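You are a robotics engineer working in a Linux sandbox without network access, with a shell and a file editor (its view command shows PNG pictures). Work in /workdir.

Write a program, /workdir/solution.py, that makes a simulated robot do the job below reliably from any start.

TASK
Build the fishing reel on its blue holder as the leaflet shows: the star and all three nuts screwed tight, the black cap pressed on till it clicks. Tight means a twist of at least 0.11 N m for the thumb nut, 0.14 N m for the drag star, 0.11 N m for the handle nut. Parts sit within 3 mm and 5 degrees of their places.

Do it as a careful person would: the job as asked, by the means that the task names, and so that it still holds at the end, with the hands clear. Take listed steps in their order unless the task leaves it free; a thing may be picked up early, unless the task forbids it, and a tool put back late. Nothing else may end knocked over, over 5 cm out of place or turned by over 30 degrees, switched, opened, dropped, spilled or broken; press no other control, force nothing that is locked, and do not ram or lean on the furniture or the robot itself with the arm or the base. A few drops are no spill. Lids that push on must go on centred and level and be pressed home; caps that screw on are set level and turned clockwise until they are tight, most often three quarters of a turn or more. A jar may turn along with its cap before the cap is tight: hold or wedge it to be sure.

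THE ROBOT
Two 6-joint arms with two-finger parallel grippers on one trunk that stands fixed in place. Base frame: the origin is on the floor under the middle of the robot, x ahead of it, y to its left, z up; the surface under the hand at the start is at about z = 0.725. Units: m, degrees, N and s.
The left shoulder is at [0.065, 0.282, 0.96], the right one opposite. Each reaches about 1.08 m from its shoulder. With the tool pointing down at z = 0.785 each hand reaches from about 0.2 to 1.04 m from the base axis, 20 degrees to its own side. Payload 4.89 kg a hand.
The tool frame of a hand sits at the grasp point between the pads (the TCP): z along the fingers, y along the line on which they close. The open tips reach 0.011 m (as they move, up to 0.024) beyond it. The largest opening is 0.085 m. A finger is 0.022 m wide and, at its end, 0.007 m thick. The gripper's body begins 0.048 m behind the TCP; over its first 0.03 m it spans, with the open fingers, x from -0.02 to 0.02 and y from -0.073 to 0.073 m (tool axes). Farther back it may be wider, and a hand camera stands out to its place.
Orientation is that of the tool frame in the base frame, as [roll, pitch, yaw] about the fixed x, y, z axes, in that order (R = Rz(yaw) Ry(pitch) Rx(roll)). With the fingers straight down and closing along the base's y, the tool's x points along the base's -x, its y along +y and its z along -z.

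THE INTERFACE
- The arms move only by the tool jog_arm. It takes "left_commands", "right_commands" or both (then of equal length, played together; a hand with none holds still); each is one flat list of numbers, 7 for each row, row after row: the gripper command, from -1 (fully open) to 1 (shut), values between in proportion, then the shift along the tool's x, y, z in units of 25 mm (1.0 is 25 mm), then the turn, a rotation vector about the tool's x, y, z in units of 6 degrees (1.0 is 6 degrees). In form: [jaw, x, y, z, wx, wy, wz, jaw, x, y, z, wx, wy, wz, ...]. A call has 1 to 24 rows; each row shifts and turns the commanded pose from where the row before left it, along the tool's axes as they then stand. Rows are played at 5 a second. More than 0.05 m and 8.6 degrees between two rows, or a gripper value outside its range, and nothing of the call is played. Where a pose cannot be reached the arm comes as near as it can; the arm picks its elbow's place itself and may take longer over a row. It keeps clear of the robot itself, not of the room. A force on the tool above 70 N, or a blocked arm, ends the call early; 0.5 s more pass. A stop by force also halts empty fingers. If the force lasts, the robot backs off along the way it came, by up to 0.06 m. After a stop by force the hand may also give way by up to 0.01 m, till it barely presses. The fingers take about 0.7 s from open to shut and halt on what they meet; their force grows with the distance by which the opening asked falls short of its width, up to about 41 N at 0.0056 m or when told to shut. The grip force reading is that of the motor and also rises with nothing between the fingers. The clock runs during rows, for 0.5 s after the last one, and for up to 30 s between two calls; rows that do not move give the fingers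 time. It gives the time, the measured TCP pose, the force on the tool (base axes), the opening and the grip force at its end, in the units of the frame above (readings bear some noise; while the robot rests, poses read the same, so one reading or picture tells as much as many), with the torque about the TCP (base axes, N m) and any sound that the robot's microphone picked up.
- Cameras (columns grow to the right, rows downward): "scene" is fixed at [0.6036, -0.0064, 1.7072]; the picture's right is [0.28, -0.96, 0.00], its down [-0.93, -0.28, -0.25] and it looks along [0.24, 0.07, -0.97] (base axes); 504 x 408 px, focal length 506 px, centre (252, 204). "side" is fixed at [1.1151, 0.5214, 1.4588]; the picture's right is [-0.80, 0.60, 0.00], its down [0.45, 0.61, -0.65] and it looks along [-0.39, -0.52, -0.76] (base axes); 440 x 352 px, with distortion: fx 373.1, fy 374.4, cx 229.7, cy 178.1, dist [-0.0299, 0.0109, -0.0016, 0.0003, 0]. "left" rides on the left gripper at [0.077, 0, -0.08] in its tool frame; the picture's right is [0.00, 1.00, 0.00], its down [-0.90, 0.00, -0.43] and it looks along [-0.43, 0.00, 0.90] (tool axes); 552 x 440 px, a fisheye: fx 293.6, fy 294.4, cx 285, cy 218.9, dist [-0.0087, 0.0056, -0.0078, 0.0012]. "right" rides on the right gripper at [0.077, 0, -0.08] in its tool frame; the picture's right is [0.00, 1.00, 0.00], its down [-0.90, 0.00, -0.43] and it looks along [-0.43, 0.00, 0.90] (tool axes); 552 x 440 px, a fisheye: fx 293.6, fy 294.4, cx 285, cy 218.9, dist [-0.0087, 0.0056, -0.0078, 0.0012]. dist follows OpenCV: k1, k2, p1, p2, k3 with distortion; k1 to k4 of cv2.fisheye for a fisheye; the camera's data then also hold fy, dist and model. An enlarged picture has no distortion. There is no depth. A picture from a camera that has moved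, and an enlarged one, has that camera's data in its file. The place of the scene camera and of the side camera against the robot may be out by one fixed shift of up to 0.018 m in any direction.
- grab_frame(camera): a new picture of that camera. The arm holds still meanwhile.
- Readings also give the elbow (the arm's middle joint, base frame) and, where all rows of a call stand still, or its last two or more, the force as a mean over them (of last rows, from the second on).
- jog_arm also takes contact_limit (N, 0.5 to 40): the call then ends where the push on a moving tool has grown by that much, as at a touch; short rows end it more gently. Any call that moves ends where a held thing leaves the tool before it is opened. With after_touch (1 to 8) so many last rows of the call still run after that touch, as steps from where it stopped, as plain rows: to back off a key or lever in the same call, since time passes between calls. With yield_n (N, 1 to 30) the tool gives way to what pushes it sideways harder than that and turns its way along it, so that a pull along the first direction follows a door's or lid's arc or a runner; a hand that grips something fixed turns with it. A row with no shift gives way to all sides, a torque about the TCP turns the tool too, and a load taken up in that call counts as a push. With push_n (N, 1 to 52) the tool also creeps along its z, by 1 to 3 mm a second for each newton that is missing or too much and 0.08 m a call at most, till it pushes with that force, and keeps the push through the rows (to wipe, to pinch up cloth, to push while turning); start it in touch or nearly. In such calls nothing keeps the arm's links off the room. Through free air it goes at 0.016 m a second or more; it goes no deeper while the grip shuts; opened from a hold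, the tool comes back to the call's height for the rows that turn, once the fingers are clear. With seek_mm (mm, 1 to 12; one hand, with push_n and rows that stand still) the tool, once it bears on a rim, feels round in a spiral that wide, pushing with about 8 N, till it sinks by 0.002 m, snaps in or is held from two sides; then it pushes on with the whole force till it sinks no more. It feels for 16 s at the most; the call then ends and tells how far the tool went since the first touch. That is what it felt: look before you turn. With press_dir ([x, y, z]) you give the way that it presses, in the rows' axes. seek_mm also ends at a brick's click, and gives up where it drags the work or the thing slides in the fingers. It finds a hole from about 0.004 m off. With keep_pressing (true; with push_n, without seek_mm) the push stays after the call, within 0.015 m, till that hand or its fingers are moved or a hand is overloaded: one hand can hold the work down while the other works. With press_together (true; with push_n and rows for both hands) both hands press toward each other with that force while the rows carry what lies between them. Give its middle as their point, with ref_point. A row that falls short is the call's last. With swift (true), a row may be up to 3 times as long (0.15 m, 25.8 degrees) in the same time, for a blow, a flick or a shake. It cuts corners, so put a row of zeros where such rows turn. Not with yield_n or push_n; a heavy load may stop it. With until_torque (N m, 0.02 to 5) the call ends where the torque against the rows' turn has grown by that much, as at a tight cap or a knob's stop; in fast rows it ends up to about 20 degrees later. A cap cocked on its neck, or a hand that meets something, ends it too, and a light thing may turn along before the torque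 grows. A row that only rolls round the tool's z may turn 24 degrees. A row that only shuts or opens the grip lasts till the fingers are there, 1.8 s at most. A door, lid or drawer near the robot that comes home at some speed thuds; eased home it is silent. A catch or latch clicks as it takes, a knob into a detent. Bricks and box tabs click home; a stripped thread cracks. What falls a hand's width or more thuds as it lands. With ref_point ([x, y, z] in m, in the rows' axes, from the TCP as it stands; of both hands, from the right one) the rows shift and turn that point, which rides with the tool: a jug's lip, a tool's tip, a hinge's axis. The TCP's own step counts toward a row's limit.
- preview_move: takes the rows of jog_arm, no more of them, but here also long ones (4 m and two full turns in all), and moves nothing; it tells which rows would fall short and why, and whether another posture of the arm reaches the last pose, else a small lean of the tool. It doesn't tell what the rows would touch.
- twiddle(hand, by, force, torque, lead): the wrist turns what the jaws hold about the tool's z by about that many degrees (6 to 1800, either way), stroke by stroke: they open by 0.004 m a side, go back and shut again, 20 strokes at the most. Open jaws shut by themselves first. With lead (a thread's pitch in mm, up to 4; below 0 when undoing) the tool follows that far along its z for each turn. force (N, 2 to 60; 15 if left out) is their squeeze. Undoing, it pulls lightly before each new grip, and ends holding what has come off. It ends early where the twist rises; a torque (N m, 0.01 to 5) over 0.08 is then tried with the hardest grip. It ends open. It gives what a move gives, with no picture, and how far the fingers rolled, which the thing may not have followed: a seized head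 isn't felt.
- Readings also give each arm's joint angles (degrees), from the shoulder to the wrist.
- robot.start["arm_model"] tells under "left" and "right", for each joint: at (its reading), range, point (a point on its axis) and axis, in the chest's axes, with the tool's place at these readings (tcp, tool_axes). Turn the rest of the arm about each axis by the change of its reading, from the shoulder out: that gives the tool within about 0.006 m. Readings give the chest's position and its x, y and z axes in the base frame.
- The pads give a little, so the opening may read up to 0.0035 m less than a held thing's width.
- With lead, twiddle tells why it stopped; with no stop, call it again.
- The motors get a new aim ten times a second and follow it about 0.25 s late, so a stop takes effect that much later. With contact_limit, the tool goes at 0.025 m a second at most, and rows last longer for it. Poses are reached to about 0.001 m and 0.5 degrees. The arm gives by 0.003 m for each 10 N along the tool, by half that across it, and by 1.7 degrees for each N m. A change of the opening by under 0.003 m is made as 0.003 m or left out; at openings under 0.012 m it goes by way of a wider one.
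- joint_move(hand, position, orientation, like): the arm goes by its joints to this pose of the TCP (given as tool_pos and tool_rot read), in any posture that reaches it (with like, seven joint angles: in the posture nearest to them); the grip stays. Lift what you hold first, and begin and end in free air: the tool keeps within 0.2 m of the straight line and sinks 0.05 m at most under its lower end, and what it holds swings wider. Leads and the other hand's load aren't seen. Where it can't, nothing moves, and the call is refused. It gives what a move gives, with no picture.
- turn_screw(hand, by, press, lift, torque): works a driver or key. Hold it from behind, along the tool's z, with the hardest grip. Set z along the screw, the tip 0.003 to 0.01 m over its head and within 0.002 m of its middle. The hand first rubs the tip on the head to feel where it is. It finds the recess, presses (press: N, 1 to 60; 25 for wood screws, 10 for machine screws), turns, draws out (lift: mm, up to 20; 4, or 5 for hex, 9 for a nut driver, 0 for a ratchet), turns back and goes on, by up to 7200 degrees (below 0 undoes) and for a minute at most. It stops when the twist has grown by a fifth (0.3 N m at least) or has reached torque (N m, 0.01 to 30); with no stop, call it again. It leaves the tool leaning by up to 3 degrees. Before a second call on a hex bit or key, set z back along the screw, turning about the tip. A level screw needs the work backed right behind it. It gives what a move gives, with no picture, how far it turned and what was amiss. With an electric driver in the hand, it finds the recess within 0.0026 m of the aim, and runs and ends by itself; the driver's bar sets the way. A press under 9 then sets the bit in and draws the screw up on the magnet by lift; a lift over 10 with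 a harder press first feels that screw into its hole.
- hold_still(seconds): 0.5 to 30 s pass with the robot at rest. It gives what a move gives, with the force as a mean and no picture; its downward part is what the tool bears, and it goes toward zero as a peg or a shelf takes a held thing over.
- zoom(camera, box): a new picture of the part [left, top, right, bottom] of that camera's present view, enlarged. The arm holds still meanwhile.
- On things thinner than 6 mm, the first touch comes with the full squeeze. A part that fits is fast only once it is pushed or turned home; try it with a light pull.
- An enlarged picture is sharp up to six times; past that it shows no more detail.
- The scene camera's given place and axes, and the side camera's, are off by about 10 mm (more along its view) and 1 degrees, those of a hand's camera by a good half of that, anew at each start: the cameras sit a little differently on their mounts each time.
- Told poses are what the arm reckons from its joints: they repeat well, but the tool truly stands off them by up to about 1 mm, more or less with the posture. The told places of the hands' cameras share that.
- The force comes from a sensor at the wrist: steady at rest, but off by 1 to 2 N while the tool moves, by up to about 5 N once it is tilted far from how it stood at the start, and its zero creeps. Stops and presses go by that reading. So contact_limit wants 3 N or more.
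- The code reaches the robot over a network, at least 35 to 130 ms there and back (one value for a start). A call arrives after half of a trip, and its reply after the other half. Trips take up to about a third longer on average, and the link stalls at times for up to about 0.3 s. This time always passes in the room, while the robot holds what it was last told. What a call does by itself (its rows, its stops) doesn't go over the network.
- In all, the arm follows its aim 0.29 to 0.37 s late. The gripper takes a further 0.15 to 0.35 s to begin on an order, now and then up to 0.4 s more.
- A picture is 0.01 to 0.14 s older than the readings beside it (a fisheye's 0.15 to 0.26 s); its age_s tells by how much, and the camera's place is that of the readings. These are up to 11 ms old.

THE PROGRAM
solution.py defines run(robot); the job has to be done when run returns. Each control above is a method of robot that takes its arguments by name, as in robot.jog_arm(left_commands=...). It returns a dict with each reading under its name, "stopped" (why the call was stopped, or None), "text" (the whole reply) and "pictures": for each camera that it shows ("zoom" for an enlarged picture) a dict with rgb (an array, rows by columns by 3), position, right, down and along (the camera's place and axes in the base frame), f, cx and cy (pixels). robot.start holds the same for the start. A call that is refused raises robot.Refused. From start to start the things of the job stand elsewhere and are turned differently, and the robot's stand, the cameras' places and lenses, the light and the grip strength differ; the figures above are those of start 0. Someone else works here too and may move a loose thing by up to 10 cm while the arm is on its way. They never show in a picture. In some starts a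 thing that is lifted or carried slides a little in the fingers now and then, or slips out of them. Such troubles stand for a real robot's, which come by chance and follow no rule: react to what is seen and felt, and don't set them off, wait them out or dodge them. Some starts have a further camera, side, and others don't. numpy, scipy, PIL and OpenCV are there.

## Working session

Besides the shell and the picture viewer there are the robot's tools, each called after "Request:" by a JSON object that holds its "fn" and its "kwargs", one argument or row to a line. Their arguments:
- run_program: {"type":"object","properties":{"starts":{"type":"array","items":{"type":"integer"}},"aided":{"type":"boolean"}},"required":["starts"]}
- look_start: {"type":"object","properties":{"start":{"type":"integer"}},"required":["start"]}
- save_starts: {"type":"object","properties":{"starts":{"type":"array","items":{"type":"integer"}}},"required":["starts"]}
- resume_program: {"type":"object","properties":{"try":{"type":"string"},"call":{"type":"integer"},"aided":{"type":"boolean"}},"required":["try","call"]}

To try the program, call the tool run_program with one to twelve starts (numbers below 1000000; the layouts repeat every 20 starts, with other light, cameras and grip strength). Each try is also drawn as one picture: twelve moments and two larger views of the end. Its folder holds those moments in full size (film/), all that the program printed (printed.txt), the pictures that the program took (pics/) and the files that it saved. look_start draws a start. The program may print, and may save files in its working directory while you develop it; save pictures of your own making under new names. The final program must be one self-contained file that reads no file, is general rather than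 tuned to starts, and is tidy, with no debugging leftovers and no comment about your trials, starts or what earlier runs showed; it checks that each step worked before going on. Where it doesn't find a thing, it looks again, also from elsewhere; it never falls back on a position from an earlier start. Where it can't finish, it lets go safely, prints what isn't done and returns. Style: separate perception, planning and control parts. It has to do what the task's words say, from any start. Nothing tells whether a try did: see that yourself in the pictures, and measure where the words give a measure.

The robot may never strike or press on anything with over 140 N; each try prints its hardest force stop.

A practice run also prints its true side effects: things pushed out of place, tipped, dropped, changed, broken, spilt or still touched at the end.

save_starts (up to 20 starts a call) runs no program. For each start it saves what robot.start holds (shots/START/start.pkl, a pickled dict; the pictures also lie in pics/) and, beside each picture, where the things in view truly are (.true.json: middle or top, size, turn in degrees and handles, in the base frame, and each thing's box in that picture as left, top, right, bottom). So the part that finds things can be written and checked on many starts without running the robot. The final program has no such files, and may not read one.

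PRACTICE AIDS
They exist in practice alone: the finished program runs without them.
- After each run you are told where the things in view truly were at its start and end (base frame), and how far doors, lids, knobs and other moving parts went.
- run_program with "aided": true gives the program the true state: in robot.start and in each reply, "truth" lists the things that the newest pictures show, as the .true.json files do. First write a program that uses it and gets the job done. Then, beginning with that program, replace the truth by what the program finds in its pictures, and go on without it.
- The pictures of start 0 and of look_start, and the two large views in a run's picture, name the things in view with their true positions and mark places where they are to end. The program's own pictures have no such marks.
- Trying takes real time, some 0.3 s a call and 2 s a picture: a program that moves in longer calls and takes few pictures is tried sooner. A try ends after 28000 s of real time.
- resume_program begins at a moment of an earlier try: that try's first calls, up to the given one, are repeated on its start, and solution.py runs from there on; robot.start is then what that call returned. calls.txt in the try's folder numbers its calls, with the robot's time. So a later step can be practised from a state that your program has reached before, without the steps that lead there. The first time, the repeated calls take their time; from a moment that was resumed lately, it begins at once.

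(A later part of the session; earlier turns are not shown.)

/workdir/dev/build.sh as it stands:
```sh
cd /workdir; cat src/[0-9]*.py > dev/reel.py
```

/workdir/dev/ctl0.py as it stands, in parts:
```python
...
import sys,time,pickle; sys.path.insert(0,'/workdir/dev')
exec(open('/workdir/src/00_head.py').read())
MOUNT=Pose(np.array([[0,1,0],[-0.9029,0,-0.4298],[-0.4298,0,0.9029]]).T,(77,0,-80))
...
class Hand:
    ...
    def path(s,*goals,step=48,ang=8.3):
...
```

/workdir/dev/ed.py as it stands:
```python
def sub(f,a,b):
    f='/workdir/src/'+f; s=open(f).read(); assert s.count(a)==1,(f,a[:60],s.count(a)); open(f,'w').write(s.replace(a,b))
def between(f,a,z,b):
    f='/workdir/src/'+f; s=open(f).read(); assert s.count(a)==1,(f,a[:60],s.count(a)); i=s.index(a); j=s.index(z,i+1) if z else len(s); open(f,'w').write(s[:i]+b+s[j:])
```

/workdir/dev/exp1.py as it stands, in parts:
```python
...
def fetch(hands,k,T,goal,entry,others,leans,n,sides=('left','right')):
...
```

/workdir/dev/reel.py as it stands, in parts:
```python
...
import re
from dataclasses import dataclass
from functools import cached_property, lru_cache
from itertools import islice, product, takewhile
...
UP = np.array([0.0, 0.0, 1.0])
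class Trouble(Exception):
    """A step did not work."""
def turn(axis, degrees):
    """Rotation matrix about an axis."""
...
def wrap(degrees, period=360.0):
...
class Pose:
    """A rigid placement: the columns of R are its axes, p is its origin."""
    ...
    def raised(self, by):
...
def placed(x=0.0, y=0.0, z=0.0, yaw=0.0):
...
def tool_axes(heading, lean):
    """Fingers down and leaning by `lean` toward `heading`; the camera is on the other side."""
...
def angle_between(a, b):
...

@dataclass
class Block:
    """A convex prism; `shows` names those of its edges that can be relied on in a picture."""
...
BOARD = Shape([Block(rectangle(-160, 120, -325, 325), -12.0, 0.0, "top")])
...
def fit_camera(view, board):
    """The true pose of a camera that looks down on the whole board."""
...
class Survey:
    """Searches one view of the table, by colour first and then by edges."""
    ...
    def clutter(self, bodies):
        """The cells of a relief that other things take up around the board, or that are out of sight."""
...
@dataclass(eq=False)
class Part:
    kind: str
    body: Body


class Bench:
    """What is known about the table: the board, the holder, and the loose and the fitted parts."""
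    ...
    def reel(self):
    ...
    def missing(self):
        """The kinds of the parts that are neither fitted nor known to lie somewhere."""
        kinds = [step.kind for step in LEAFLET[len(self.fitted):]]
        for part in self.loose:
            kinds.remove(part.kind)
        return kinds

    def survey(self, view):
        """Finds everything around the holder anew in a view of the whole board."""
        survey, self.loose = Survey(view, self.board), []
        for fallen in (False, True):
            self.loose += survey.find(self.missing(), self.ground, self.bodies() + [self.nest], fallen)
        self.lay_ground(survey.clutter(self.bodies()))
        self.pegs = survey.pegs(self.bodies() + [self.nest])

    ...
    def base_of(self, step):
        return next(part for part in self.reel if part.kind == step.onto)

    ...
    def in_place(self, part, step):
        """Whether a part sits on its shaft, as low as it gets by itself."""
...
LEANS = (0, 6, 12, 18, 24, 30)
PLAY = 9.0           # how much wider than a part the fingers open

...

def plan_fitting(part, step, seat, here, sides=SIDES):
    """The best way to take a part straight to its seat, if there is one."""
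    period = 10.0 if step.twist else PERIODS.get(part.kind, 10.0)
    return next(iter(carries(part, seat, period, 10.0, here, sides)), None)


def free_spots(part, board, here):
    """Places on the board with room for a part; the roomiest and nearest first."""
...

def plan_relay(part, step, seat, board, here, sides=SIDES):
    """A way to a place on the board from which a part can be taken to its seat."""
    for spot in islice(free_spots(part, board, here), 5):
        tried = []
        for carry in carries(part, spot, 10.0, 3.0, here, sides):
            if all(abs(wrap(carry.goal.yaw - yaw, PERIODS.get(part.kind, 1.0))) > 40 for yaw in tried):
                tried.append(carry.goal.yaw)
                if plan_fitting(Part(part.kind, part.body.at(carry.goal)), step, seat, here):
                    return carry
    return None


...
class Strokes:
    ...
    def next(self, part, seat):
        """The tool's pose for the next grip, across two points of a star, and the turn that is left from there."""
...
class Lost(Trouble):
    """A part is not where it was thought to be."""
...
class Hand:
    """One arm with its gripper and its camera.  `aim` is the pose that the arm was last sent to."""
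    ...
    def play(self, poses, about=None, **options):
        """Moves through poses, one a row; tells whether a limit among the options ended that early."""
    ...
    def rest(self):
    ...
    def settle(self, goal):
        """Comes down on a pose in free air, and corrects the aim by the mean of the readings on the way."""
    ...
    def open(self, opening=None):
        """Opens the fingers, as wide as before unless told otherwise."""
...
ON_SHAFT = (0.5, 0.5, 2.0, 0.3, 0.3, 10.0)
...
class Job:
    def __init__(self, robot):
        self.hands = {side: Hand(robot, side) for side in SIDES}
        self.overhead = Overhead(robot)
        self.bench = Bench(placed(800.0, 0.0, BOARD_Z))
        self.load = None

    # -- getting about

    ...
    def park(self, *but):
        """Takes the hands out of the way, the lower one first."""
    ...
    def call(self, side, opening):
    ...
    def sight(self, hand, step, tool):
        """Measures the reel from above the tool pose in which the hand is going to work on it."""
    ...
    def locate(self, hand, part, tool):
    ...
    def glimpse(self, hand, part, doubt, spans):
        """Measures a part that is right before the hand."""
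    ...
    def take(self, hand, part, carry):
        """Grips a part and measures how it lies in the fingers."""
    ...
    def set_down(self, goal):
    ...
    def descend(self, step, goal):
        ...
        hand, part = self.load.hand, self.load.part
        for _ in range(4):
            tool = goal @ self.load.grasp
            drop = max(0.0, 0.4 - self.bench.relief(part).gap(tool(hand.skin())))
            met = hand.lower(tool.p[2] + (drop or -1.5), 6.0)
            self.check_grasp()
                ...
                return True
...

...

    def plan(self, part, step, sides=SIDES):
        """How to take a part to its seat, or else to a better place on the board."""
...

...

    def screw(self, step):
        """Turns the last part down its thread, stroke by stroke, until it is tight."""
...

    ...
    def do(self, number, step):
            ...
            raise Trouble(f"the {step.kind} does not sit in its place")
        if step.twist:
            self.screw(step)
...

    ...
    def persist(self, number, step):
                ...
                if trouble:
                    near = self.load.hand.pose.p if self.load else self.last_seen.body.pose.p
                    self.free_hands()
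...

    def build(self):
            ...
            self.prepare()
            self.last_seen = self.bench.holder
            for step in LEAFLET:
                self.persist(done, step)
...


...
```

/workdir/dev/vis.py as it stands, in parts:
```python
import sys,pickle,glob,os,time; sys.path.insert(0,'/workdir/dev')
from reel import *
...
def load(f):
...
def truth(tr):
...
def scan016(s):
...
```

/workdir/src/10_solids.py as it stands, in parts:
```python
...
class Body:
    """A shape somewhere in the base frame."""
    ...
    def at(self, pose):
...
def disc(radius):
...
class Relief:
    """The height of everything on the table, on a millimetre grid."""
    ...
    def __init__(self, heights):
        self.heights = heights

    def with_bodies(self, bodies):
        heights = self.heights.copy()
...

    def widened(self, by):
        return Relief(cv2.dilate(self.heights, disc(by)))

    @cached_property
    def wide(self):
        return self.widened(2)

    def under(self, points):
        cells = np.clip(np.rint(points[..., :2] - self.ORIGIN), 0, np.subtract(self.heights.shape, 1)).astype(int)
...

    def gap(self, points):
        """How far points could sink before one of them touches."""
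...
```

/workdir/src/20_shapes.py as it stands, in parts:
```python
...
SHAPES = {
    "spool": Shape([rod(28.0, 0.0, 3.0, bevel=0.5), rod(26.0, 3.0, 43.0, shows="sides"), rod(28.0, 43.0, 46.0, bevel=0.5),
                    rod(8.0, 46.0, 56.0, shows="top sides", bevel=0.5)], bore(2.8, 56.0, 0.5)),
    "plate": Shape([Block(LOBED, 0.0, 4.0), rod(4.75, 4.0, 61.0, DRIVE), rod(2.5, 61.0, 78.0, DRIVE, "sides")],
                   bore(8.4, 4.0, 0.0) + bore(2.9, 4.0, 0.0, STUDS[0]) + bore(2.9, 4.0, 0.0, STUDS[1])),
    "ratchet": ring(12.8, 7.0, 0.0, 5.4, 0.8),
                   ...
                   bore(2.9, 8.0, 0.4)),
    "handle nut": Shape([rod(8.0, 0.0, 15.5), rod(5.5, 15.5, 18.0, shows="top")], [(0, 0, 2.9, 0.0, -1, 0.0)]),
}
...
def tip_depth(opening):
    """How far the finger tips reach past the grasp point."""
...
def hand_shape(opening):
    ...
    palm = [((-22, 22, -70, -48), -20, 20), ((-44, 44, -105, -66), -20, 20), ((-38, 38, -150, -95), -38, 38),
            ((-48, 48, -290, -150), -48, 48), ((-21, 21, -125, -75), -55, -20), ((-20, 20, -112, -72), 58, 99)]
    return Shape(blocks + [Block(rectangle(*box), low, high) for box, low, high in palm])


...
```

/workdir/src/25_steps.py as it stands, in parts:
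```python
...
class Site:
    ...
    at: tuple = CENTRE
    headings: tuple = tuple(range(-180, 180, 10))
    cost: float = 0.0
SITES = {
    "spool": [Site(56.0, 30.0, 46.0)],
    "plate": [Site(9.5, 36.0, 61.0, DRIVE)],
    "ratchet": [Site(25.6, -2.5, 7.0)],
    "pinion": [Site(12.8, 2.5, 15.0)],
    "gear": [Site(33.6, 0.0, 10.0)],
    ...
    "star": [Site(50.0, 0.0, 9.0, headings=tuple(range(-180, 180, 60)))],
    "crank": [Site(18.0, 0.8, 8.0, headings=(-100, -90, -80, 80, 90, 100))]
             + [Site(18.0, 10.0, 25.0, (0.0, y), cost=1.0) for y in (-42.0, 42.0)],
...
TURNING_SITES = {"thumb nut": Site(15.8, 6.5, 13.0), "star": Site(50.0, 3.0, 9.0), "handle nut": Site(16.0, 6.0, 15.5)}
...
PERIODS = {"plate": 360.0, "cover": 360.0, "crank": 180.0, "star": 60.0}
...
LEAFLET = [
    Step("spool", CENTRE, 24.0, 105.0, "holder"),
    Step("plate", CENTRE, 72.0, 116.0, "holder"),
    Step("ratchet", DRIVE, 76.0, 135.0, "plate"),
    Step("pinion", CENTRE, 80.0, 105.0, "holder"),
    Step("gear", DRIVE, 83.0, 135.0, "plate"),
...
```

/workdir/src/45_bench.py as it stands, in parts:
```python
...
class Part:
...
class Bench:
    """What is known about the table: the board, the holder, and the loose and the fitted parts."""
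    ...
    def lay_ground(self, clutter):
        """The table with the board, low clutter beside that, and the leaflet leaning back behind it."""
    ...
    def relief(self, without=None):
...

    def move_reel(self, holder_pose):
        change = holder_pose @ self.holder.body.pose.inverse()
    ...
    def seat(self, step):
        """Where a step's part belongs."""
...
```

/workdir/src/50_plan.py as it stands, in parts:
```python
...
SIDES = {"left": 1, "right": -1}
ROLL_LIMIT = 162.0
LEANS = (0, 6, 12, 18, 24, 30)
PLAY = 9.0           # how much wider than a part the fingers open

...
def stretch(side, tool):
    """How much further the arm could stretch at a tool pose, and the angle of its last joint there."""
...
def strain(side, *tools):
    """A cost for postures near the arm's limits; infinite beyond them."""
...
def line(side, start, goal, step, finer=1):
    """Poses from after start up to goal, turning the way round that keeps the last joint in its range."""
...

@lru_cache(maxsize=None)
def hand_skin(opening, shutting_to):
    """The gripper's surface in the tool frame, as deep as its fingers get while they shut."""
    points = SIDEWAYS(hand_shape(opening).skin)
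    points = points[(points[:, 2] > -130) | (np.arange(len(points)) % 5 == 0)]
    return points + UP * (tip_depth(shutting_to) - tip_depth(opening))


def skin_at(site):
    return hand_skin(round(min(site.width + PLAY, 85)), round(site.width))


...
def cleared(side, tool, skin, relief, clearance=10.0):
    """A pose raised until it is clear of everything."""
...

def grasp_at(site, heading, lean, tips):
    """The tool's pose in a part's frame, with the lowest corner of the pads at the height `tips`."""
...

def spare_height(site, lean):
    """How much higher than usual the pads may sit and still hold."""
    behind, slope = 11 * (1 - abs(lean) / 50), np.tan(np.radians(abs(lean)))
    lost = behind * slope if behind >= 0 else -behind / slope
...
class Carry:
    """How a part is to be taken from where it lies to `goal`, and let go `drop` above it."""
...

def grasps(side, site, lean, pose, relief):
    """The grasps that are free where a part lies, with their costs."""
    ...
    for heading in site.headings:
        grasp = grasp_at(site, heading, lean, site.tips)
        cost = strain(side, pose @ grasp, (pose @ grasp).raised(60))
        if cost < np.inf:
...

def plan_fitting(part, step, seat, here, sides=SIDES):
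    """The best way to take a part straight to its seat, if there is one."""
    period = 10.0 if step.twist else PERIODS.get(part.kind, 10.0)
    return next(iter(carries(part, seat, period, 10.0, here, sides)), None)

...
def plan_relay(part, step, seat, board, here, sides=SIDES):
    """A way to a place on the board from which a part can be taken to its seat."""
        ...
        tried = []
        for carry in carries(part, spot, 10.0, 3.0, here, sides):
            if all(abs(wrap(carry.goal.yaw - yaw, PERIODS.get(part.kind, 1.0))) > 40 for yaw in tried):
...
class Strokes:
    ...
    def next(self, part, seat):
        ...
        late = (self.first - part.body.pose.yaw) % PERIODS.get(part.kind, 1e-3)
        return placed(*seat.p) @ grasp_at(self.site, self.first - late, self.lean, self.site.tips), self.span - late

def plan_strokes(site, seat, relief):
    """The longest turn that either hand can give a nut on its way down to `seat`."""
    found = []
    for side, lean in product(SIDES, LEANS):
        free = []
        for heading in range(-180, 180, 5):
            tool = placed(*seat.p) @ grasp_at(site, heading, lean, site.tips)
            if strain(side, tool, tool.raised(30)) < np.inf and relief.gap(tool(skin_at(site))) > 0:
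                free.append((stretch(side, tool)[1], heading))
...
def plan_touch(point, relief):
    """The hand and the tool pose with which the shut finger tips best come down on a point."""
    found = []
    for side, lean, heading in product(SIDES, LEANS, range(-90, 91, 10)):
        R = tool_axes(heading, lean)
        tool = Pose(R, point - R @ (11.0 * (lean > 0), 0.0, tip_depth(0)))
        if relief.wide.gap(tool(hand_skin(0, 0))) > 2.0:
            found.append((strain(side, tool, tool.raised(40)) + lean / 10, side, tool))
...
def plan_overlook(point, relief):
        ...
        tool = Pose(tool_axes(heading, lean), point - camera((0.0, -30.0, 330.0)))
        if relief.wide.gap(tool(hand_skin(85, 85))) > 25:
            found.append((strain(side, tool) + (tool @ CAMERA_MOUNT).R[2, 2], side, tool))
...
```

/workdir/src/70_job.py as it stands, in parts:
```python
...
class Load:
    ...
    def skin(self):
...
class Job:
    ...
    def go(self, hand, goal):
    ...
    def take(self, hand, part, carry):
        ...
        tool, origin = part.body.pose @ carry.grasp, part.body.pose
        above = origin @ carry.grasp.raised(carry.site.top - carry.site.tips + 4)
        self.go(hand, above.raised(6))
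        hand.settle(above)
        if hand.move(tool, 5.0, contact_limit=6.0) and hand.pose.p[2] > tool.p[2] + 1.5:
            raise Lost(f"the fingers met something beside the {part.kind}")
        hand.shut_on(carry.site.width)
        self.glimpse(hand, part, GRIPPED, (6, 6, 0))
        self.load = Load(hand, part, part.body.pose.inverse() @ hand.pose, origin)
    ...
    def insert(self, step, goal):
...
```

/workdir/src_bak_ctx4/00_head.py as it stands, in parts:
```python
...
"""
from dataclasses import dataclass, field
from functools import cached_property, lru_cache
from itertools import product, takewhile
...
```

```bash
cd /workdir/dev; python3 - <<'EOF'
from ed import *
sub('20_shapes.py','((-21, 21, -125, -75), -55, -20), ((-20, 20, -112, -72), 58, 99)]','((-19, 19, -125, -77), -54, -20), ((-18, 18, -112, -74), 59, 98)]')
sub('25_steps.py','headings: tuple = tuple(range(-180, 180, 10))','headings: tuple = tuple(range(-180, 180, 5))')
sub('25_steps.py','headings=(-100, -90, -80, 80, 90, 100))]','headings=(*range(-100, -79, 5), *range(80, 101, 5)))]')
sub('50_plan.py','LEANS = (0, 6, 12, 18, 24, 30)\n','LEANS = (0, 3, -3, 6, 9, 12, 18, 24, 30, 36)\nSTEEP_LEANS = (*LEANS, 42, 48, 54, 60)\n')
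sub('10_solids.py','''        self.heights = heights

''','''        self.heights, self.wider = heights, {0: self}

''')
between('10_solids.py','    def widened(self, by):','    def under(','''    def widened(self, by):
        if by not in self.wider:
            self.wider[by] = Relief(cv2.dilate(self.heights, disc(by)))
        return self.wider[by]

''')
sub('10_solids.py',"self.heights, self.wider = heights, {0: self}","self.heights, self.wider = heights, {}")
between('50_plan.py','def grasp_at(','def spare_height','''def grasp_at(site, heading, lean, shift=0.0):
    """The tool's pose in a part's frame, with the lowest corner of the pads at the site's `tips`."""
    side = 1 if lean >= 0 else -1
    corner = turn(UP, heading) @ (shift - side * 11 * (1 - abs(lean) / 50), 0, 0) + (*site.at, site.tips)
    R = tool_axes(heading, lean)
    return Pose(R, corner - R @ (11 * side, 0, tip_depth(site.width)))


''')
between('50_plan.py','def grasps(','def plan_fitting','''def fit_in(points, relief, least, most):
    """The cost of a lack of room for the hand, and by how much it has to stay higher."""
    options = [(np.inf, 0.0)]
    for room, cost in ((0, 1.2), (2, 0.4), (5, 0.0)):
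        rise = max(least, 0.4 - (relief.widened(room) if room else relief).gap(points))
        if rise > most:
            break
        options.append((cost + 0.12 * rise, rise))
    return min(options)


def grasps(part, here, sides, leans):
    """For each way of holding the hand, the plainest first: its cost and the free grasps with theirs."""
    pose, there = part.body.pose, here.with_bodies([part.body])
    ways = [(site.cost + abs(lean) / 20 + abs(shift) / 15, side, site, lean, shift)
            for side, site, lean, shift in product(sides, SITES[part.kind], leans, (0, 6, -6))
            if shift == 0 or abs(lean) < 10 and part.kind not in PERIODS]
    for base, side, site, lean, shift in sorted(ways, key=lambda way: way[0]):
        found = []
        for heading in site.headings:
            grasp = grasp_at(site, heading, lean, shift)
            cost = base + strain(side, pose @ grasp, (pose @ grasp).raised(60))
            if cost < np.inf:
                points = (pose @ grasp)(skin_at(site))
                cramped, rise = fit_in(points, here, max(0.0, 0.4 - there.gap(points)), spare_height(site, lean + 3 * shift))
                if cramped < np.inf:
                    found.append((cost + cramped, grasp.raised(rise)))
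        yield base, side, site, sorted(found, key=lambda pair: pair[0])


def cost_of_taking(part, here):
    least = np.inf
    for base, _, _, options in grasps(part, here, SIDES, STEEP_LEANS):
        if base > least:
            break
        least = min([least] + [cost for cost, _ in options])
    return least


def carries(part, goal, period, max_drop, here, sides, leans):
    """The better ways to take a part to `goal`, or to that turned by a multiple of `period`; best first.

    `here` is the relief without the part.
    """
    headroom = here.under(goal(part.body.shape.skin)).max() + 14 - goal.p[2]
    found, least = [], np.inf
    for base, side, site, options in grasps(part, here, sides, leans):
        if base > least:
            break
        for (cost, grasp), yaw in product(options if period > 10 else options[:1], np.arange(0, 360, period)):
            place = goal @ placed(yaw=yaw)
            cost += strain(side, place @ grasp, (place @ grasp).raised(headroom))
            if cost < np.inf:
                cramped, drop = fit_in((place @ grasp)(skin_at(site)), here, 0.0, max_drop)
                rolled = abs(stretch(side, place @ grasp)[1] - stretch(side, part.body.pose @ grasp)[1])
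                if cramped < np.inf:
                    found.append(Carry(cost + 0.5 * cramped + rolled / 900, side, site, grasp, place, drop))
                    least = min(least, found[-1].cost)
    return sorted(found, key=lambda carry: carry.cost)


''')
sub('50_plan.py','carries(part, seat, period, 10.0, here, sides)','carries(part, seat, period, 10.0, here, sides, LEANS)')
sub('50_plan.py','carries(part, spot, 10.0, 3.0, here, sides)','carries(part, spot, 10.0, 3.0, here, sides, STEEP_LEANS)')
sub('50_plan.py','self.first - late, self.lean, self.site.tips)','self.first - late, self.lean)')
sub('50_plan.py','grasp_at(site, heading, lean, site.tips)\n            if strain','grasp_at(site, heading, lean)\n            if strain')
sub('50_plan.py','relief.wide.gap(tool(hand_skin(0, 0)))','relief.widened(2).gap(tool(hand_skin(0, 0)))')
sub('50_plan.py','relief.wide.gap(tool(hand_skin(85, 85)))','relief.widened(2).gap(tool(hand_skin(85, 85)))')
sub('50_plan.py','for side, lean, heading in product(SIDES, LEANS, range(-90, 91, 10)):','for side, lean, heading in product(SIDES, range(0, 31, 3), range(-90, 91, 10)):')
sub('50_plan.py','spare_height(site, lean + 3 * shift))','spare_height(site, lean, shift))')
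sub('50_plan.py','def spare_height(site, lean):','def spare_height(site, lean, shift):')
sub('50_plan.py','behind, slope = 11 * (1 - abs(lean) / 50), np.tan','behind, slope = 11 * (1 - abs(lean) / 50) - np.sign(lean) * shift, np.tan')
sub('45_bench.py','''    def move_reel(''','''    def relief_before(self, part):
        """The relief that a part's neighbours and the reel will have by its step."""
        last = max(number for number, step in enumerate(LEAFLET) if step.kind == part.kind)
        built = [Body(SHAPES[step.kind], self.holder.body.pose @ placed(*step.at, step.seat)) for step in LEAFLET[:last]]
        return self.relief(part).with_bodies(built)

    def move_reel(''')
between('70_job.py','''        above = origin @ carry''','''            raise Lost(f"the fingers met''','''        above = origin @ carry.grasp.raised(carry.site.top - carry.site.tips + 4)
        start = cleared(hand.side, above, hand.skin(), self.bench.relief(), 5.0)
        self.go(hand, start.raised(6))
        hand.settle(start)
        way = line(hand.side, start, above, 5.0) + line(hand.side, above, tool, 5.0)
        if hand.play(way, contact_limit=6.0) and hand.pose.p[2] > tool.p[2] + 1.5:
''')
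EOF
sh build.sh; cat > t_plan.py <<'EOF'
import sys; sys.path.insert(0,'/workdir/dev')
from vis import *
import json
HS={0:(840,50),3:(790,-100),4:(790,100),7:(890,-100),8:(840,-50),11:(790,-50),13:(790,-50),14:(890,50),15:(840,-100),17:(840,-100),16:(890,-50),19:(790,50)}
def bench(s):
    H=placed(*HS.get(s%20,(790,0)),737); B=Bench(H)
    for k,T,t in truth(json.load(open(f'/workdir/shots/{s}/pics/000_scene.true.json'))): B.loose.append(Part(k,Body(SHAPES[k],T)))
    B.loose.append(Part('handle nut',Body(SHAPES['handle nut'],H@placed(-100,-77,0))))
    x,y=np.indices(Relief.SIZE)+(Relief.ORIGIN-B.board.pose.p[:2])[:,None,None]; B.lay_ground((x>132)&(abs(y)<200)&(s%20 not in(3,11)))
    return B
def d(c): return f'{c.side[0]}{180-c.grasp.tilt:.0f}'+(f' c{c.cost:.1f}' if c.cost>1.5 else '')+(f' d{c.drop:.0f}' if c.drop>0.5 else '')+(' knob' if c.site.cost else '')
if __name__=='__main__':
  for s in map(int,sys.argv[1:]):
    B=bench(s); out=[]; t=time.process_time()
    for p in B.loose:
        if np.linalg.norm((p.body.pose.p-B.board.pose.p)[:2])<150:
            a,b=cost_of_taking(p,B.relief(p)),cost_of_taking(p,B.relief_before(p))
            if b>a+0.3 or a==np.inf:
                st=[st for st in LEAFLET if st.kind==p.kind][0]; r=plan_relay(p,st,B.seat(LEAFLET[0])@placed(*st.at,st.seat-24),B.board.pose,B.relief(p))
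                out.append(f'EARLY {p.kind} {a:.1f} {b:.1f} '+(d(r) if r else 'FAIL'))
                if r: p.body=p.body.at(r.goal)
    for st in LEAFLET:
        ps=[p for p in B.loose if p.kind==st.kind]; seat=B.seat(st)
        if ps:
            p=ps[0]; here=B.relief(p); c=plan_fitting(p,st,seat,here); tag=''
            if not c:
                r=plan_relay(p,st,seat,B.board.pose,here); tag='RELAY '+(f'{d(r)} {(r.goal.p-B.board.pose.p)[:2].round()} ' if r else 'FAIL ')
                if r: p.body=p.body.at(r.goal); c=plan_fitting(p,st,seat,here)
            B.loose.remove(p)
            o=f'{st.kind[:3]} {tag}'+(d(c) if c else 'NONE')
        else: p=Part(st.kind,Body(SHAPES[st.kind],seat)); o=st.kind[:5]+' unseen'
        p.body=p.body.at(seat); B.fitted.append(p)
        if st.twist: k=plan_strokes(TURNING_SITES[st.kind],seat,B.relief(p)); o+=f' [{k.side[0]}{k.lean} {k.span:.0f}]'
        if st.push: sd,T=plan_touch(seat((0,0,16)),B.relief(p)); o+=f' [{sd[0]}{180-T.tilt:.0f}]'
        if len(o)>6: out.append(o.replace('[l0 320]','').replace('[r0 320]',''))
    print(s,f'{time.process_time()-t:.0f}s','|'.join(out))
EOF
(python3 t_plan.py 0 1 2 3 4 5 6 7 8 9 > /tmp/a.txt 2>&1 &  python3 t_plan.py 10 11 12 13 14 15 16 17 18 19 > /tmp/b.txt 2>&1; wait; cat /tmp/a.txt /tmp/b.txt)
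```

```text
0 20s EARLY thumb nut 0.1 0.6 l0|rat l0 d8|pin l12 c1.6|car l0 d7|ste l0 d1|sle l0 d1|cov RELAY r18 [-60. 190.] l0|thu r3 [l-3 320]|thu l3 |cap r9 d8 [l0]|sta r6 d1 [l-3 320]|han l0 [l-3 320]
1 19s EARLY sleeve 1.3 1.7 r0|rat l0 d7|car l0 d3|ste l0 d1|sle r0 d1|cov r0 d1|thu l0 [l-3 320]|thu l0 [l-3 320]|cap r0 d8 [r0]|sta r0 d1 [r-3 320]|cra r0 d1|han r0 [r-3 320]
2 20s EARLY thumb nut 0.1 0.7 r0|rat l0 d7|car l0 d3|ste l0 d1|sle l0 d1|thu l0 [l-3 320]|thu l12 [l-3 320]|cap r0 d8 [r0]|sta r0 d1 [r-3 320]|cra r0 d1|han r0 [r-3 320]
3 16s rat r0 d8|car r0 d7|ste r0 d7|ste r0 d1|sle r0 d1|cov r0 d1|thu r0 [r-3 320]|thu r0 [r-3 320]|cap r0 d8 [r0]|sta r0 d1 [r-3 315]|cra r0 knob|han r0 [r-3 320]
4 15s rat l0 d7|pin l0 d2|ste l0 d7|ste l0 d1|sle l0 d1|thu l0 [l-3 320]|thu l0 [l-3 320]|cap l0 d8 [l0]|sta l0 d1 [l-3 320]|han l0 [l-3 320]
5 16s rat l0 d7|pin l3 c1.5|car l0 d3|ste l0 d1|thu l0 [l-3 320]|thu r0 [l-3 320]|cap r0 d8 [r0]|sta r0 d1 [r-3 320]|cra r0 d1|han r0 [r-3 320]
6 15s rat l0 d7|car l0 d3|ste l0 d1|sle r0 d1|thu l0 [l-3 320]|thu l0 [l-3 320]|cap r0 d8 [r0]|sta r0 d1 [r-3 320]|cra r0 d1|han r0 [r-3 320]
7 18s spo r30 c2.2 d10|pla l30 c1.6|rat r12 d5|gea r24 c1.5|ste r3 d6|ste r3 d1|sle r18 c3.4|cov r12|thu r0 [r-3 320]|thu r9 [r12 130]|cap r3 d8 [r6]|sta r3 d1 [r-3 320]|han r3 
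8 20s EARLY thumb nut 0.5 1.1 l0|spo l9 d6|pla l12|rat r9 d5|gea l12 d2|ste r0 d1|cov r12|thu r0 [l-3 320]|thu r3 |cap r0 d8 [r0]|sta r0 d1 [r-3 320]|cra r0 d1|han r0 [r-3 320]
9 17s rat l0 d7|pin r0 d2|car l0 d3|ste l0 d1|sle l0 d1|cov r0 d1|thu l0 [l-3 320]|thu r3 [l-3 320]|cap r0 d8 [r0]|sta r0 d1 [r-3 320]|cra r0 d1|han r0 [r-3 320]
10 18s EARLY thumb nut 2.3 inf r0 c2.3|rat l0 d7|car l0 d3|ste l0 d1|sle r0 d1|cov r0 d1|thu l0 [l-3 320]|thu l0 [l-3 320]|cap r0 d8 [r0]|sta r0 d1 [r-3 320]|cra r0 d1|han r0 [r-3 320]
11 17s rat r0 d7|car r0 d7|car r0 d3|ste r0 d1|thu l0 [l-3 320]|thu r0 [r-3 320]|cap r0 d8 [r0]|sta r0 d1 [l-3 320]|cra r0 knob|han r0 [r-3 320]
12 20s EARLY thumb nut 0.6 3.1 r3|rat l0 d7|pin l3 d1|car l0 d3|ste l0 d1|sle r0 d1|thu l0 [l-3 320]|thu r0 [l-3 320]|cap r0 d8 [r0]|sta r0 d1 [r-3 320]|cra r0 d1|han r0 [r-3 320]
13 17s rat r0 d7|car r0 d7|car r0 d3|ste r0 d1|sle r0 d1|thu l6 [l-3 320]|thu r0 [r-3 320]|cap r0 d8 [r0]|sta r0 d1 [l-3 320]|cra r0 d1|han r0 [r-3 320]
14 19s spo l9 d6|rat l12 d5|gea l12|car l12 d7|ste l12 d7|car l12 d2|ste l12|sle l9 d1|cov r30 c2.1|thu l0 [l-3 320]|thu l12 [l12 95]|cap r18 c1.9 d8 [l9]|sta r18 [l18 150]|cra r24 c1.6 d1|han l9 [l18 140]
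15 22s EARLY thumb nut 0.6 1.1 r0|spo r18 d4|pla l18|rat r3 d7|pin r6 c2.0|gea r12|car r0 d7|ste r0 d7|ste r0 d1|cov r0 d1|thu r0 [r-3 320]|thu r3 [r-3 320]|cap r0 d8 [r0]|sta r0 d1 [r-3 320]|cra r0 d1|han r0 [r-3 320]
16 21s spo l18 c1.7 d4|pla l24|rat r18 d4|pin r12|gea l24 d1|car r18 c1.6 d7|ste r6 d7|car r6 d2|ste r6 d1|cov RELAY r18 [-60. 200.] l30 c2.1|thu r3 [r-3 320]|thu r12 [r12 85]|cap r9 d8 [r9]|sta r6 d1 |han r6 [r6 150]
17 21s spo r18 d4|pla l18|rat r3 d7|pin r3 c1.7|gea r12|car r0 d7|ste r0 d7|ste r0 d1|sle r0 d1|cov r0 d1|thu r0 [r-3 320]|thu r3 [r-3 320]|cap RELAY FAIL NONE [r0]|sta r0 d1 [r-3 320]|cra r0 d1|han r0 [r-3 320]
18 18s rat l0 d7|car l0 d3|ste l0 d1|sle r0 d1|cov r0 d1|thu l0 [l-3 320]|thu r0 [l-3 320]|cap r0 d8 [r0]|sta r0 d1 [r-3 320]|cra r0 d1|han r0 [r-3 320]
19 17s rat l0 d8|pin l0 d2|car l0 d7|car l0 d3|ste l0 d1|thu l0 [l-3 320]|thu l0 [l-3 320]|cap r0 d8 [l0]|sta r0 d1 [l-3 320]|cra r0 d1|han r0 [l-3 320]
```

```bash
cd /workdir/dev; python3 - <<'EOF'
from ed import *
sub('50_plan.py','    for side, lean in product(SIDES, LEANS):\n        free = []','    for side, lean in product(SIDES, range(0, 31, 3)):\n        free = []')
EOF
sh build.sh; python3 - <<'EOF'
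from t_plan import *
B=bench(17); p=[p for p in B.loose if p.kind=='cap'][0]; print(p.body.pose.p-B.board.pose.p,[(q.kind,(q.body.pose.p-p.body.pose.p).round(),round(q.body.pose.yaw)) for q in B.loose if np.linalg.norm(q.body.pose.p-p.body.pose.p)<110])
for s in (20,21,23,25,27,28,31,34,36,126):
    v,tr,H=scan016(s); board=Body(BOARD,H); sc,v.camera=fit_camera(v,board); c=Survey(v,board).clutter([Body(SHAPES[k],T) for k,T,_ in tr]); x,y=np.indices(Relief.SIZE)+(Relief.ORIGIN-H.p[:2])[:,None,None]
    print(s,[int(x[c&(x>121)&(abs(y-yy)<10)].min()) for yy in range(-300,301,75)])
EOF
```

```text
[ 133. -201.  -12.] [('cover', array([-69.,  78.,  12.]), 17), ('cap', array([0., 0., 0.]), -4)]
20 [207, 209, 208, 159, 168, 175, 184, 192, 208]
21 [208, 203, 138, 139, 140, 141, 144, 146, 202]
23 [255, 228, 213, 199, 185, 171, 160, 246, 212]
25 [233, 230, 216, 201, 186, 171, 156, 233, 232]Traceback (most recent call last):
  File "<stdin>", line 5, in <module>
    return umr_minimum(a, axis, None, out, keepdims, initial, where)
ValueError: zero-size array to reduction operation minimum which has no identity
```

```bash
cd /workdir/dev; python3 - <<'EOF'
from ed import *
sub('00_head.py','import dataclass\n','import dataclass, field\n')
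sub('45_bench.py','''class Part:
    kind: str
    body: Body
''','''class Part:
    """A thing of the job; `shunned` holds tool poses in which taking it has failed."""
    kind: str
    body: Body
    shunned: list = field(default_factory=list)
''')
sub('45_bench.py','''        survey, self.loose = Survey(view, self.board), []
''','''        shunned = {id(pose): pose for part in self.loose for pose in part.shunned}
        survey, self.loose = Survey(view, self.board), []
''')
sub('45_bench.py','''        self.lay_ground(survey.clutter''','''        for part in self.loose:
            part.shunned = list(shunned.values())
        self.lay_ground(survey.clutter''')
sub('45_bench.py','next(part for part in self.reel if part.kind == step.onto)','next((part for part in self.reel if part.kind == step.onto), self.holder)')
sub('50_plan.py','''    options = [(np.inf, 0.0)]
    for room, cost in ((0, 1.2), (2, 0.4), (5, 0.0)):
        rise = max(least, 0.4 - (relief.widened(room) if room else relief).gap(points))
        if rise > most:
            break
        options.append((cost + 0.12 * rise, rise))
    return min(options)
''','''    options = []
    for room, cost in ((0, 1.2), (2, 0.4), (5, 0.0)):
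        rise = max(least, 0.4 - relief.widened(room).gap(points))
        options.append((cost + 0.12 * rise if rise <= most else np.inf, rise))
        if rise > most:
            break
    return min(options)
''')
sub('50_plan.py','''            cost = base + strain(side, pose @ grasp, (pose @ grasp).raised(60))
            if cost < np.inf:
                points = (pose @ grasp)(skin_at(site))
''','''            tool = pose @ grasp
            cost = base + strain(side, tool, tool.raised(60))
            cost += sum(np.linalg.norm(tool.p - bad.p) < 15 and angle_between(tool, bad) < 18 for bad in part.shunned)
            if cost < np.inf:
                points = tool(skin_at(site))
''')
sub('50_plan.py','''def plan_fitting(part, step, seat, here, sides=SIDES):
    """The best way to take a part straight to its seat, if there is one."""
    period = 10.0 if step.twist else PERIODS.get(part.kind, 10.0)
    return next(iter(carries(part, seat, period, 10.0, here, sides, LEANS)), None)
''','''def plan_fitting(bench, part, step, sides=SIDES):
    """The best way to take a part straight to its seat, if there is one."""
    period = 10.0 if step.twist else PERIODS.get(part.kind, 10.0)
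    return next(iter(carries(part, bench.seat(step), period, MAX_DROP, bench.relief(part), sides, LEANS)), None)
''')
between('50_plan.py','def plan_relay','@dataclass\nclass Strokes','''def plan_relay(bench, part, step, sides=SIDES):
    """A way to a place on the board from which a part can be taken to its seat."""
    here, period = bench.relief(part), 10.0 if step.twist else PERIODS.get(part.kind, 10.0)
    for spot in islice(free_spots(part, bench.board.pose, here), 5):
        tried = []
        for carry in carries(part, spot, 10.0, 3.0, here, sides, STEEP_LEANS):
            if all(abs(wrap(carry.goal.yaw - yaw, period)) > 40 for yaw in tried):
                tried.append(carry.goal.yaw)
                if carries(Part(part.kind, part.body.at(carry.goal)), bench.seat(step), period, MAX_DROP, here, SIDES, LEANS):
                    return carry
    return None


def hemmed_in(bench, part):
    """Whether the growing reel would make a part hard to take."""
    if np.linalg.norm(part.body.pose.p - bench.holder.body.pose.p) > 150:
        return False
    later = cost_of_taking(part, bench.relief_before(part))
    return later > 1.5 and later > cost_of_taking(part, bench.relief(part)) + 0.3


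''')
sub('50_plan.py','''PLAY = 9.0 ''','''MAX_DROP = 10.0      # how far a part may slide down its shaft by itself
PLAY = 9.0 ''')
sub('70_job.py','''            raise Lost(f"the fingers met''','''            part.shunned.append(tool)
            raise Lost(f"the fingers met''')
sub('70_job.py','drop = max(0.0, 0.4 - self.bench.relief(part).gap(tool(hand.skin())))','_, drop = fit_in(tool(hand_skin(round(hand.ajar), round(hand.opening))), self.bench.relief(part), 0.0, MAX_DROP)')
between('70_job.py','    def plan(self, part','    def screw(','''    def fetch(self, part, step, planner):
        """Measures a part and takes it as a planner has it; returns its goal, or None if it is in its place."""
        self.sought = part
        carry = planner(self.bench, part, step)
        if carry:
            hand = self.call(carry.side, carry.site.width + PLAY)
            if planner is plan_fitting:
                self.sight(hand, step, carry.goal @ carry.grasp)
            self.locate(hand, part, part.body.pose @ carry.grasp)
            if self.bench.in_place(part, step):
                return None
            carry = planner(self.bench, part, step, [hand.side])
            if not carry:
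                raise Trouble(f"the {part.kind} lies otherwise than was thought")
            self.take(hand, part, carry)
            return carry.goal
        raise Lost(f"the {part.kind} cannot be taken as it lies")

    def relay(self, part):
        """Moves a part to a better place on the board."""
        goal = self.fetch(part, next(step for step in LEAFLET if step.kind == part.kind), plan_relay)
        if goal:
            self.set_down(goal)

    def place(self, step):
        """Takes a part of the step's kind to its place on the reel."""
        bench = self.bench
        part = min((part for part in bench.loose if part.kind == step.kind), default=None,
                   key=lambda part: np.linalg.norm(part.body.pose.p - bench.seat(step).p))
        if part is None:
            raise Lost(f"no {step.kind} is in sight")
        if not bench.in_place(part, step) and not plan_fitting(bench, part, step):
            self.relay(part)
        goal = not bench.in_place(part, step) and self.fetch(part, step, plan_fitting)
        if goal:
            hand, goal = self.load.hand, self.insert(step, goal)
            self.load, part.body = None, part.body.at(goal.raised(step.proud))
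            hand.open()
            self.glimpse(hand, part, ON_SHAFT, (1, 1, 12))
            self.rise(hand)
        if not bench.in_place(part, step):
            raise Trouble(f"the {part.kind} does not sit in its place")
        bench.loose.remove(part)
        bench.fitted.append(part)
        part.body = part.body.at(placed(*bench.seat(step).p, part.body.pose.yaw).raised(step.proud))

''')
between('70_job.py','        for _ in range(4):\n            if len(self.bench.fitted) == number','        if step.twist:','''        for part in self.bench.loose if number == 0 else []:
            if hemmed_in(self.bench, part):
                self.relay(part)
        if len(self.bench.fitted) == number:
            self.place(step)
''')
sub('70_job.py','self.last_seen.body.pose.p','self.sought.body.pose.p')
sub('70_job.py','            self.last_seen = self.bench.holder\n','')
sub('70_job.py','''        self.load = None

    # -- getting''','''        self.load, self.sought = None, self.bench.holder

    # -- getting''')
EOF
sh build.sh; cat > t_fake.py <<'EOF'
# kinematic dry run: no pictures, perfect perception
from t_plan import *
import reel, traceback
class Fake:
    class Refused(Exception): pass
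    def __init__(s,sn):
        s.start=pickle.load(open(f'/workdir/shots/{sn}/start.pkl','rb')); s.n=0; s.t=0; s.turned=0; s.ct=0
        s.P={k:Pose(Rotation.from_euler('xyz',s.start[k+'_tool_rot'],degrees=True).as_matrix(),1e3*np.array(s.start[k+'_tool_pos'])) for k in SIDES}; s.w={k:85 for k in SIDES}; s.J=None; s.worst={}
    def jog_arm(s,**k):
        side='left' if 'left_commands' in k else 'right'; rows=np.reshape(k[side+'_commands'],(-1,7)); assert 1<=len(rows)<=24; s.n+=1; s.t+=0.2*len(rows)+0.6
        pt=np.array(k.get('ref_point',[0,0,0]))*1e3; stop=None; text=''; h=s.J.hands[side]; F=0
        fr=[f.name for f in traceback.extract_stack()]; rel=s.J.bench.relief(s.J.load.part if s.J.load else s.J.sought if 'take' in fr else s.J.bench.fitted[-1] if s.J.bench.fitted and ('screw' in fr or 'press' in fr) else None)
        for r in rows:
            R=Rotation.from_rotvec(r[4:]*6,degrees=True).as_matrix(); d=pt+r[1:4]*25-R@pt
            pure=np.abs(r[1:6]).max()<1e-6
            if np.linalg.norm(d)>50 or np.linalg.norm(r[4:])*6>(24 if pure else 8.6): raise s.Refused(f'row {r}')
            s.P[side]=T=s.P[side]@Pose(R,d); res,roll=stretch(side,T)
            if res<1 or abs(roll)>172: print('  limit',fr[-6:-2],res,roll)
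            g=rel.gap(T(hand_skin(round(s.w[side]),round(s.w[side]))))
            if g<-0.5: key=(len(s.J.bench.fitted),*fr[-6:-3]); s.worst[key]=min(s.worst.get(key,0),round(g,1))
            if 'until_torque' in k:
                s.turned+=np.linalg.norm(r[4:])*6; s.ct+=.2
                if s.turned>2170: stop='asked'; s.turned=2165 if k['until_torque']<0.1 else 0; break
        s.w[side]=w=85*(1-r[0])/2; sq=0
        if 'shut_on' in fr: s.hw=(TURNING_SITES[s.J.bench.fitted[-1].kind] if 'screw' in fr else SITES[s.J.sought.kind][0]).width
        if w<1 and 'press' not in fr and ('shut_on' in fr or h.held): s.w[side]=s.hw; sq=34
        if 'press' in fr and 'lower' in fr: stop='asked'; text='heard: snap'
        if 'screw' in fr and stop: p=s.J.bench.fitted[-1]; p.body=p.body.at(placed(*p.body.pose.p[:2],737+LEAFLET[len(s.J.bench.fitted)-1].seat,p.body.pose.yaw))
        o=dict(stopped=stop,text=text); T=s.P[side]
        o.update({f'{side}_tool_pos':T.p/1e3,f'{side}_tool_rot':Rotation.from_matrix(T.R).as_euler('xyz',degrees=True),f'{side}_wrist_force':[0,0,0],f'{side}_wrist_torque':[0,0,0],f'{side}_width':s.w[side]/1e3,f'{side}_finger_force':sq}); return o
reel.Hand.look=lambda s,*a:s.rest(); reel.track=lambda v,b,*a:(0.9,b); reel.refine=lambda v,b,*a:(0.9,b)
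for sn in map(int,sys.argv[1:]):
    r=Fake(sn); J=r.J=Job(r); t=time.process_time()
    def prep(): J.park(); J.bench=bench(sn)
    J.prepare=prep; J.build(); print(sn,'calls',r.n,'sim',round(r.t),'contact',round(r.ct),'cpu',round(time.process_time()-t),'fitted',len(J.bench.fitted),r.worst)
EOF
(timeout 550 python3 t_fake.py 0 7 10  > /tmp/a.txt 2>&1 &  timeout 550 python3 t_fake.py 14 15 16 > /tmp/b.txt 2>&1; wait; cut -c1-900 /tmp/a.txt /tmp/b.txt | head -60)
```

```text
0 calls 791 sim 1148 contact 92 cpu 53 fitted 17 {(0, 'place', 'open', 'grip'): -18.7, (1, 'place', 'open', 'grip'): -27.7, (2, 'place', 'open', 'grip'): -2.6, (3, 'place', 'open', 'grip'): -10.4, (4, 'place', 'open', 'grip'): -12.7, (5, 'descend', 'lower', 'move'): -7.7, (5, 'descend', 'check_grasp', 'rest'): -7.7, (5, 'place', 'open', 'grip'): -9.5, (6, 'place', 'open', 'grip'): -1.2, (7, 'descend', 'lower', 'move'): -3.2, (7, 'descend', 'check_grasp', 'rest'): -3.2, (7, 'place', 'open', 'grip'): -5.0, (8, 'descend', 'lower', 'move'): -5.0, (8, 'descend', 'check_grasp', 'rest'): -5.0, (8, 'place', 'open', 'grip'): -6.8, (9, 'place', 'open', 'grip'): -15.3, (10, 'let_go', 'open', 'grip'): -9.3, (10, 'place', 'open', 'grip'): -10.2, (11, 'place', 'open', 'grip'): -16.8, (12, 'place', 'open', 'grip'): -16.9, (13, 'place', 'open', 'grip'): -1.7, (14, 'press', 'lower', 'move'): -1.2, (14, '
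7 calls 850 sim 1237 contact 128 cpu 48 fitted 17 {(0, 'place', 'open', 'grip'): -7.2, (1, 'place', 'open', 'grip'): -26.3, (2, 'place', 'open', 'grip'): -4.1, (3, 'place', 'open', 'grip'): -14.8, (4, 'place', 'open', 'grip'): -12.7, (5, 'place', 'open', 'grip'): -1.1, (6, 'place', 'open', 'grip'): -1.3, (7, 'descend', 'lower', 'move'): -3.6, (7, 'descend', 'check_grasp', 'rest'): -3.6, (7, 'place', 'open', 'grip'): -5.4, (8, 'descend', 'lower', 'move'): -5.0, (8, 'descend', 'check_grasp', 'rest'): -5.0, (8, 'place', 'open', 'grip'): -6.8, (9, 'place', 'open', 'grip'): -10.4, (10, 'place', 'open', 'grip'): -10.8, (11, 'insert', 'bring', 'move'): -5.2, (11, 'place', 'open', 'grip'): -18.2, (12, 'place', 'open', 'grip'): -17.3, (13, 'do', 'screw', 'swing'): -0.9, (13, 'place', 'open', 'grip'): -2.3, (14, 'press', 'lower', 'move'): -1.2, (14, 'press', 'press', 'move'): -44.4, (14, 'place', 
10 calls 775 sim 1131 contact 93 cpu 46 fitted 17 {(0, 'let_go', 'open', 'grip'): -5.7, (0, 'place', 'open', 'grip'): -18.7, (1, 'place', 'open', 'grip'): -27.7, (2, 'place', 'open', 'grip'): -3.9, (3, 'place', 'open', 'grip'): -15.2, (4, 'place', 'open', 'grip'): -12.7, (5, 'place', 'open', 'grip'): -1.4, (6, 'descend', 'lower', 'move'): -7.7, (6, 'descend', 'check_grasp', 'rest'): -7.7, (6, 'place', 'open', 'grip'): -9.5, (7, 'descend', 'lower', 'move'): -7.7, (7, 'descend', 'check_grasp', 'rest'): -7.7, (7, 'place', 'open', 'grip'): -9.5, (8, 'descend', 'lower', 'move'): -5.0, (8, 'descend', 'check_grasp', 'rest'): -5.0, (8, 'place', 'open', 'grip'): -6.8, (9, 'place', 'open', 'grip'): -15.3, (10, 'place', 'open', 'grip'): -9.5, (11, 'place', 'open', 'grip'): -18.2, (12, 'place', 'open', 'grip'): -18.2, (13, 'place', 'open', 'grip'): -2.6, (14, 'press', 'lower', 'move'): -1.2, (14, 'p
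14 calls 1099 sim 1598 contact 194 cpu 58 fitted 17 {(0, 'place', 'open', 'grip'): -10.9, (1, 'place', 'open', 'grip'): -26.8, (2, 'place', 'open', 'grip'): -5.4, (3, 'place', 'open', 'grip'): -14.3, (4, 'place', 'open', 'grip'): -12.1, (5, 'place', 'open', 'grip'): -0.8, (6, 'place', 'open', 'grip'): -1.4, (7, 'descend', 'lower', 'move'): -3.8, (7, 'descend', 'check_grasp', 'rest'): -3.8, (7, 'place', 'open', 'grip'): -5.6, (8, 'descend', 'lower', 'move'): -5.6, (8, 'descend', 'check_grasp', 'rest'): -5.6, (8, 'place', 'open', 'grip'): -7.4, (9, 'place', 'open', 'grip'): -14.4, (10, 'descend', 'lower', 'move'): -17.6, (10, 'descend', 'check_grasp', 'rest'): -17.6, (10, 'place', 'open', 'grip'): -17.6, (11, 'place', 'open', 'grip'): -18.2, (12, 'place', 'open', 'grip'): -17.1, (13, 'do', 'screw', 'swing'): -0.5, (13, 'descend', 'lower', 'move'): -0.6, (13, 'descend', 'check_grasp', 'rest
15 calls 755 sim 1090 contact 91 cpu 50 fitted 17 {(0, 'place', 'open', 'grip'): -13.2, (1, 'place', 'open', 'grip'): -26.0, (2, 'place', 'open', 'grip'): -3.3, (3, 'place', 'open', 'grip'): -15.2, (4, 'place', 'open', 'grip'): -12.1, (5, 'descend', 'lower', 'move'): -7.7, (5, 'descend', 'check_grasp', 'rest'): -7.7, (5, 'place', 'open', 'grip'): -9.5, (6, 'descend', 'lower', 'move'): -7.7, (6, 'descend', 'check_grasp', 'rest'): -7.7, (6, 'place', 'open', 'grip'): -9.5, (7, 'descend', 'lower', 'move'): -3.2, (7, 'descend', 'check_grasp', 'rest'): -3.2, (7, 'place', 'open', 'grip'): -5.0, (8, 'descend', 'lower', 'move'): -5.0, (8, 'descend', 'check_grasp', 'rest'): -5.0, (8, 'place', 'open', 'grip'): -6.8, (9, 'place', 'open', 'grip'): -15.7, (10, 'place', 'open', 'grip'): -9.5, (11, 'place', 'open', 'grip'): -16.9, (12, 'place', 'open', 'grip'): -16.5, (13, 'place', 'open', 'grip'): -2.6
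16 calls 1029 sim 1461 contact 160 cpu 55 fitted 17 {(0, 'place', 'open', 'grip'): -13.2, (1, 'place', 'open', 'grip'): -25.5, (2, 'place', 'open', 'grip'): -4.9, (3, 'place', 'open', 'grip'): -14.1, (4, 'place', 'open', 'grip'): -9.7, (5, 'place', 'open', 'grip'): -1.1, (6, 'place', 'open', 'grip'): -1.1, (7, 'descend', 'lower', 'move'): -4.0, (7, 'descend', 'check_grasp', 'rest'): -4.0, (7, 'place', 'open', 'grip'): -5.8, (8, 'descend', 'lower', 'move'): -5.3, (8, 'descend', 'check_grasp', 'rest'): -5.3, (8, 'place', 'open', 'grip'): -7.1, (9, 'place', 'open', 'grip'): -17.6, (10, 'let_go', 'open', 'grip'): -9.8, (10, 'place', 'open', 'grip'): -11.1, (11, 'place', 'open', 'grip'): -17.0, (12, 'place', 'open', 'grip'): -17.1, (13, 'place', 'open', 'grip'): -2.2, (14, 'press', 'lower', 'move'): -1.2, (14, 'press', 'press', 'move'): -44.4, (14, 'place', 'open', 'grip'): -13.7, (15, 'place
```

```bash
cd /workdir/dev; python3 - <<'EOF'
from ed import *
sub('50_plan.py','''def skin_at(site):
    return hand_skin(round(min(site.width + PLAY, 85)), round(site.width))
''','''@lru_cache(maxsize=None)
def skin_at(width, holding):
    """The gripper's surface around a part of some width, and also that of the shut fingers where it is holding it."""
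    ajar, shut = hand_skin(round(width + PLAY), round(width)), hand_skin(round(width), round(width))
    return np.r_[ajar, shut[shut[:, 2] > -30]] if holding else ajar
''')
sub('50_plan.py','points = tool(skin_at(site))','points = tool(skin_at(site.width, False))')
sub('50_plan.py','(place @ grasp)(skin_at(site))','(place @ grasp)(skin_at(site.width, True))')
sub('50_plan.py','relief.gap(tool(skin_at(site))) > 0','relief.gap(tool(skin_at(site.width, True))) > 0')
sub('70_job.py','tool(hand_skin(round(hand.ajar), round(hand.opening)))','tool(skin_at(hand.held, True))')
EOF
sed -i "s/if g<-0.5: key/if g<-0.5 and 'open' not in fr and 'press' not in fr: key/" t_fake.py
sh build.sh; (timeout 550 python3 t_fake.py 0 7 10  > /tmp/a.txt 2>&1 &  timeout 550 python3 t_fake.py 14 15 16 > /tmp/b.txt 2>&1; wait; cut -c1-900 /tmp/a.txt /tmp/b.txt | head -60)
```

```text
0 calls 791 sim 1147 contact 92 cpu 61 fitted 17 {}
7 calls 851 sim 1235 contact 127 cpu 54 fitted 17 {(11, 'insert', 'bring', 'move'): -5.2, (13, 'do', 'screw', 'swing'): -0.9}
10 calls 775 sim 1127 contact 91 cpu 58 fitted 17 {}
14 calls 1100 sim 1597 contact 193 cpu 59 fitted 17 {(10, 'descend', 'lower', 'move'): -0.6, (10, 'descend', 'check_grasp', 'rest'): -0.6, (13, 'do', 'screw', 'swing'): -0.5}
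15 calls 754 sim 1084 contact 91 cpu 60 fitted 17 {}
16 calls 1030 sim 1464 contact 160 cpu 61 fitted 17 {}
```

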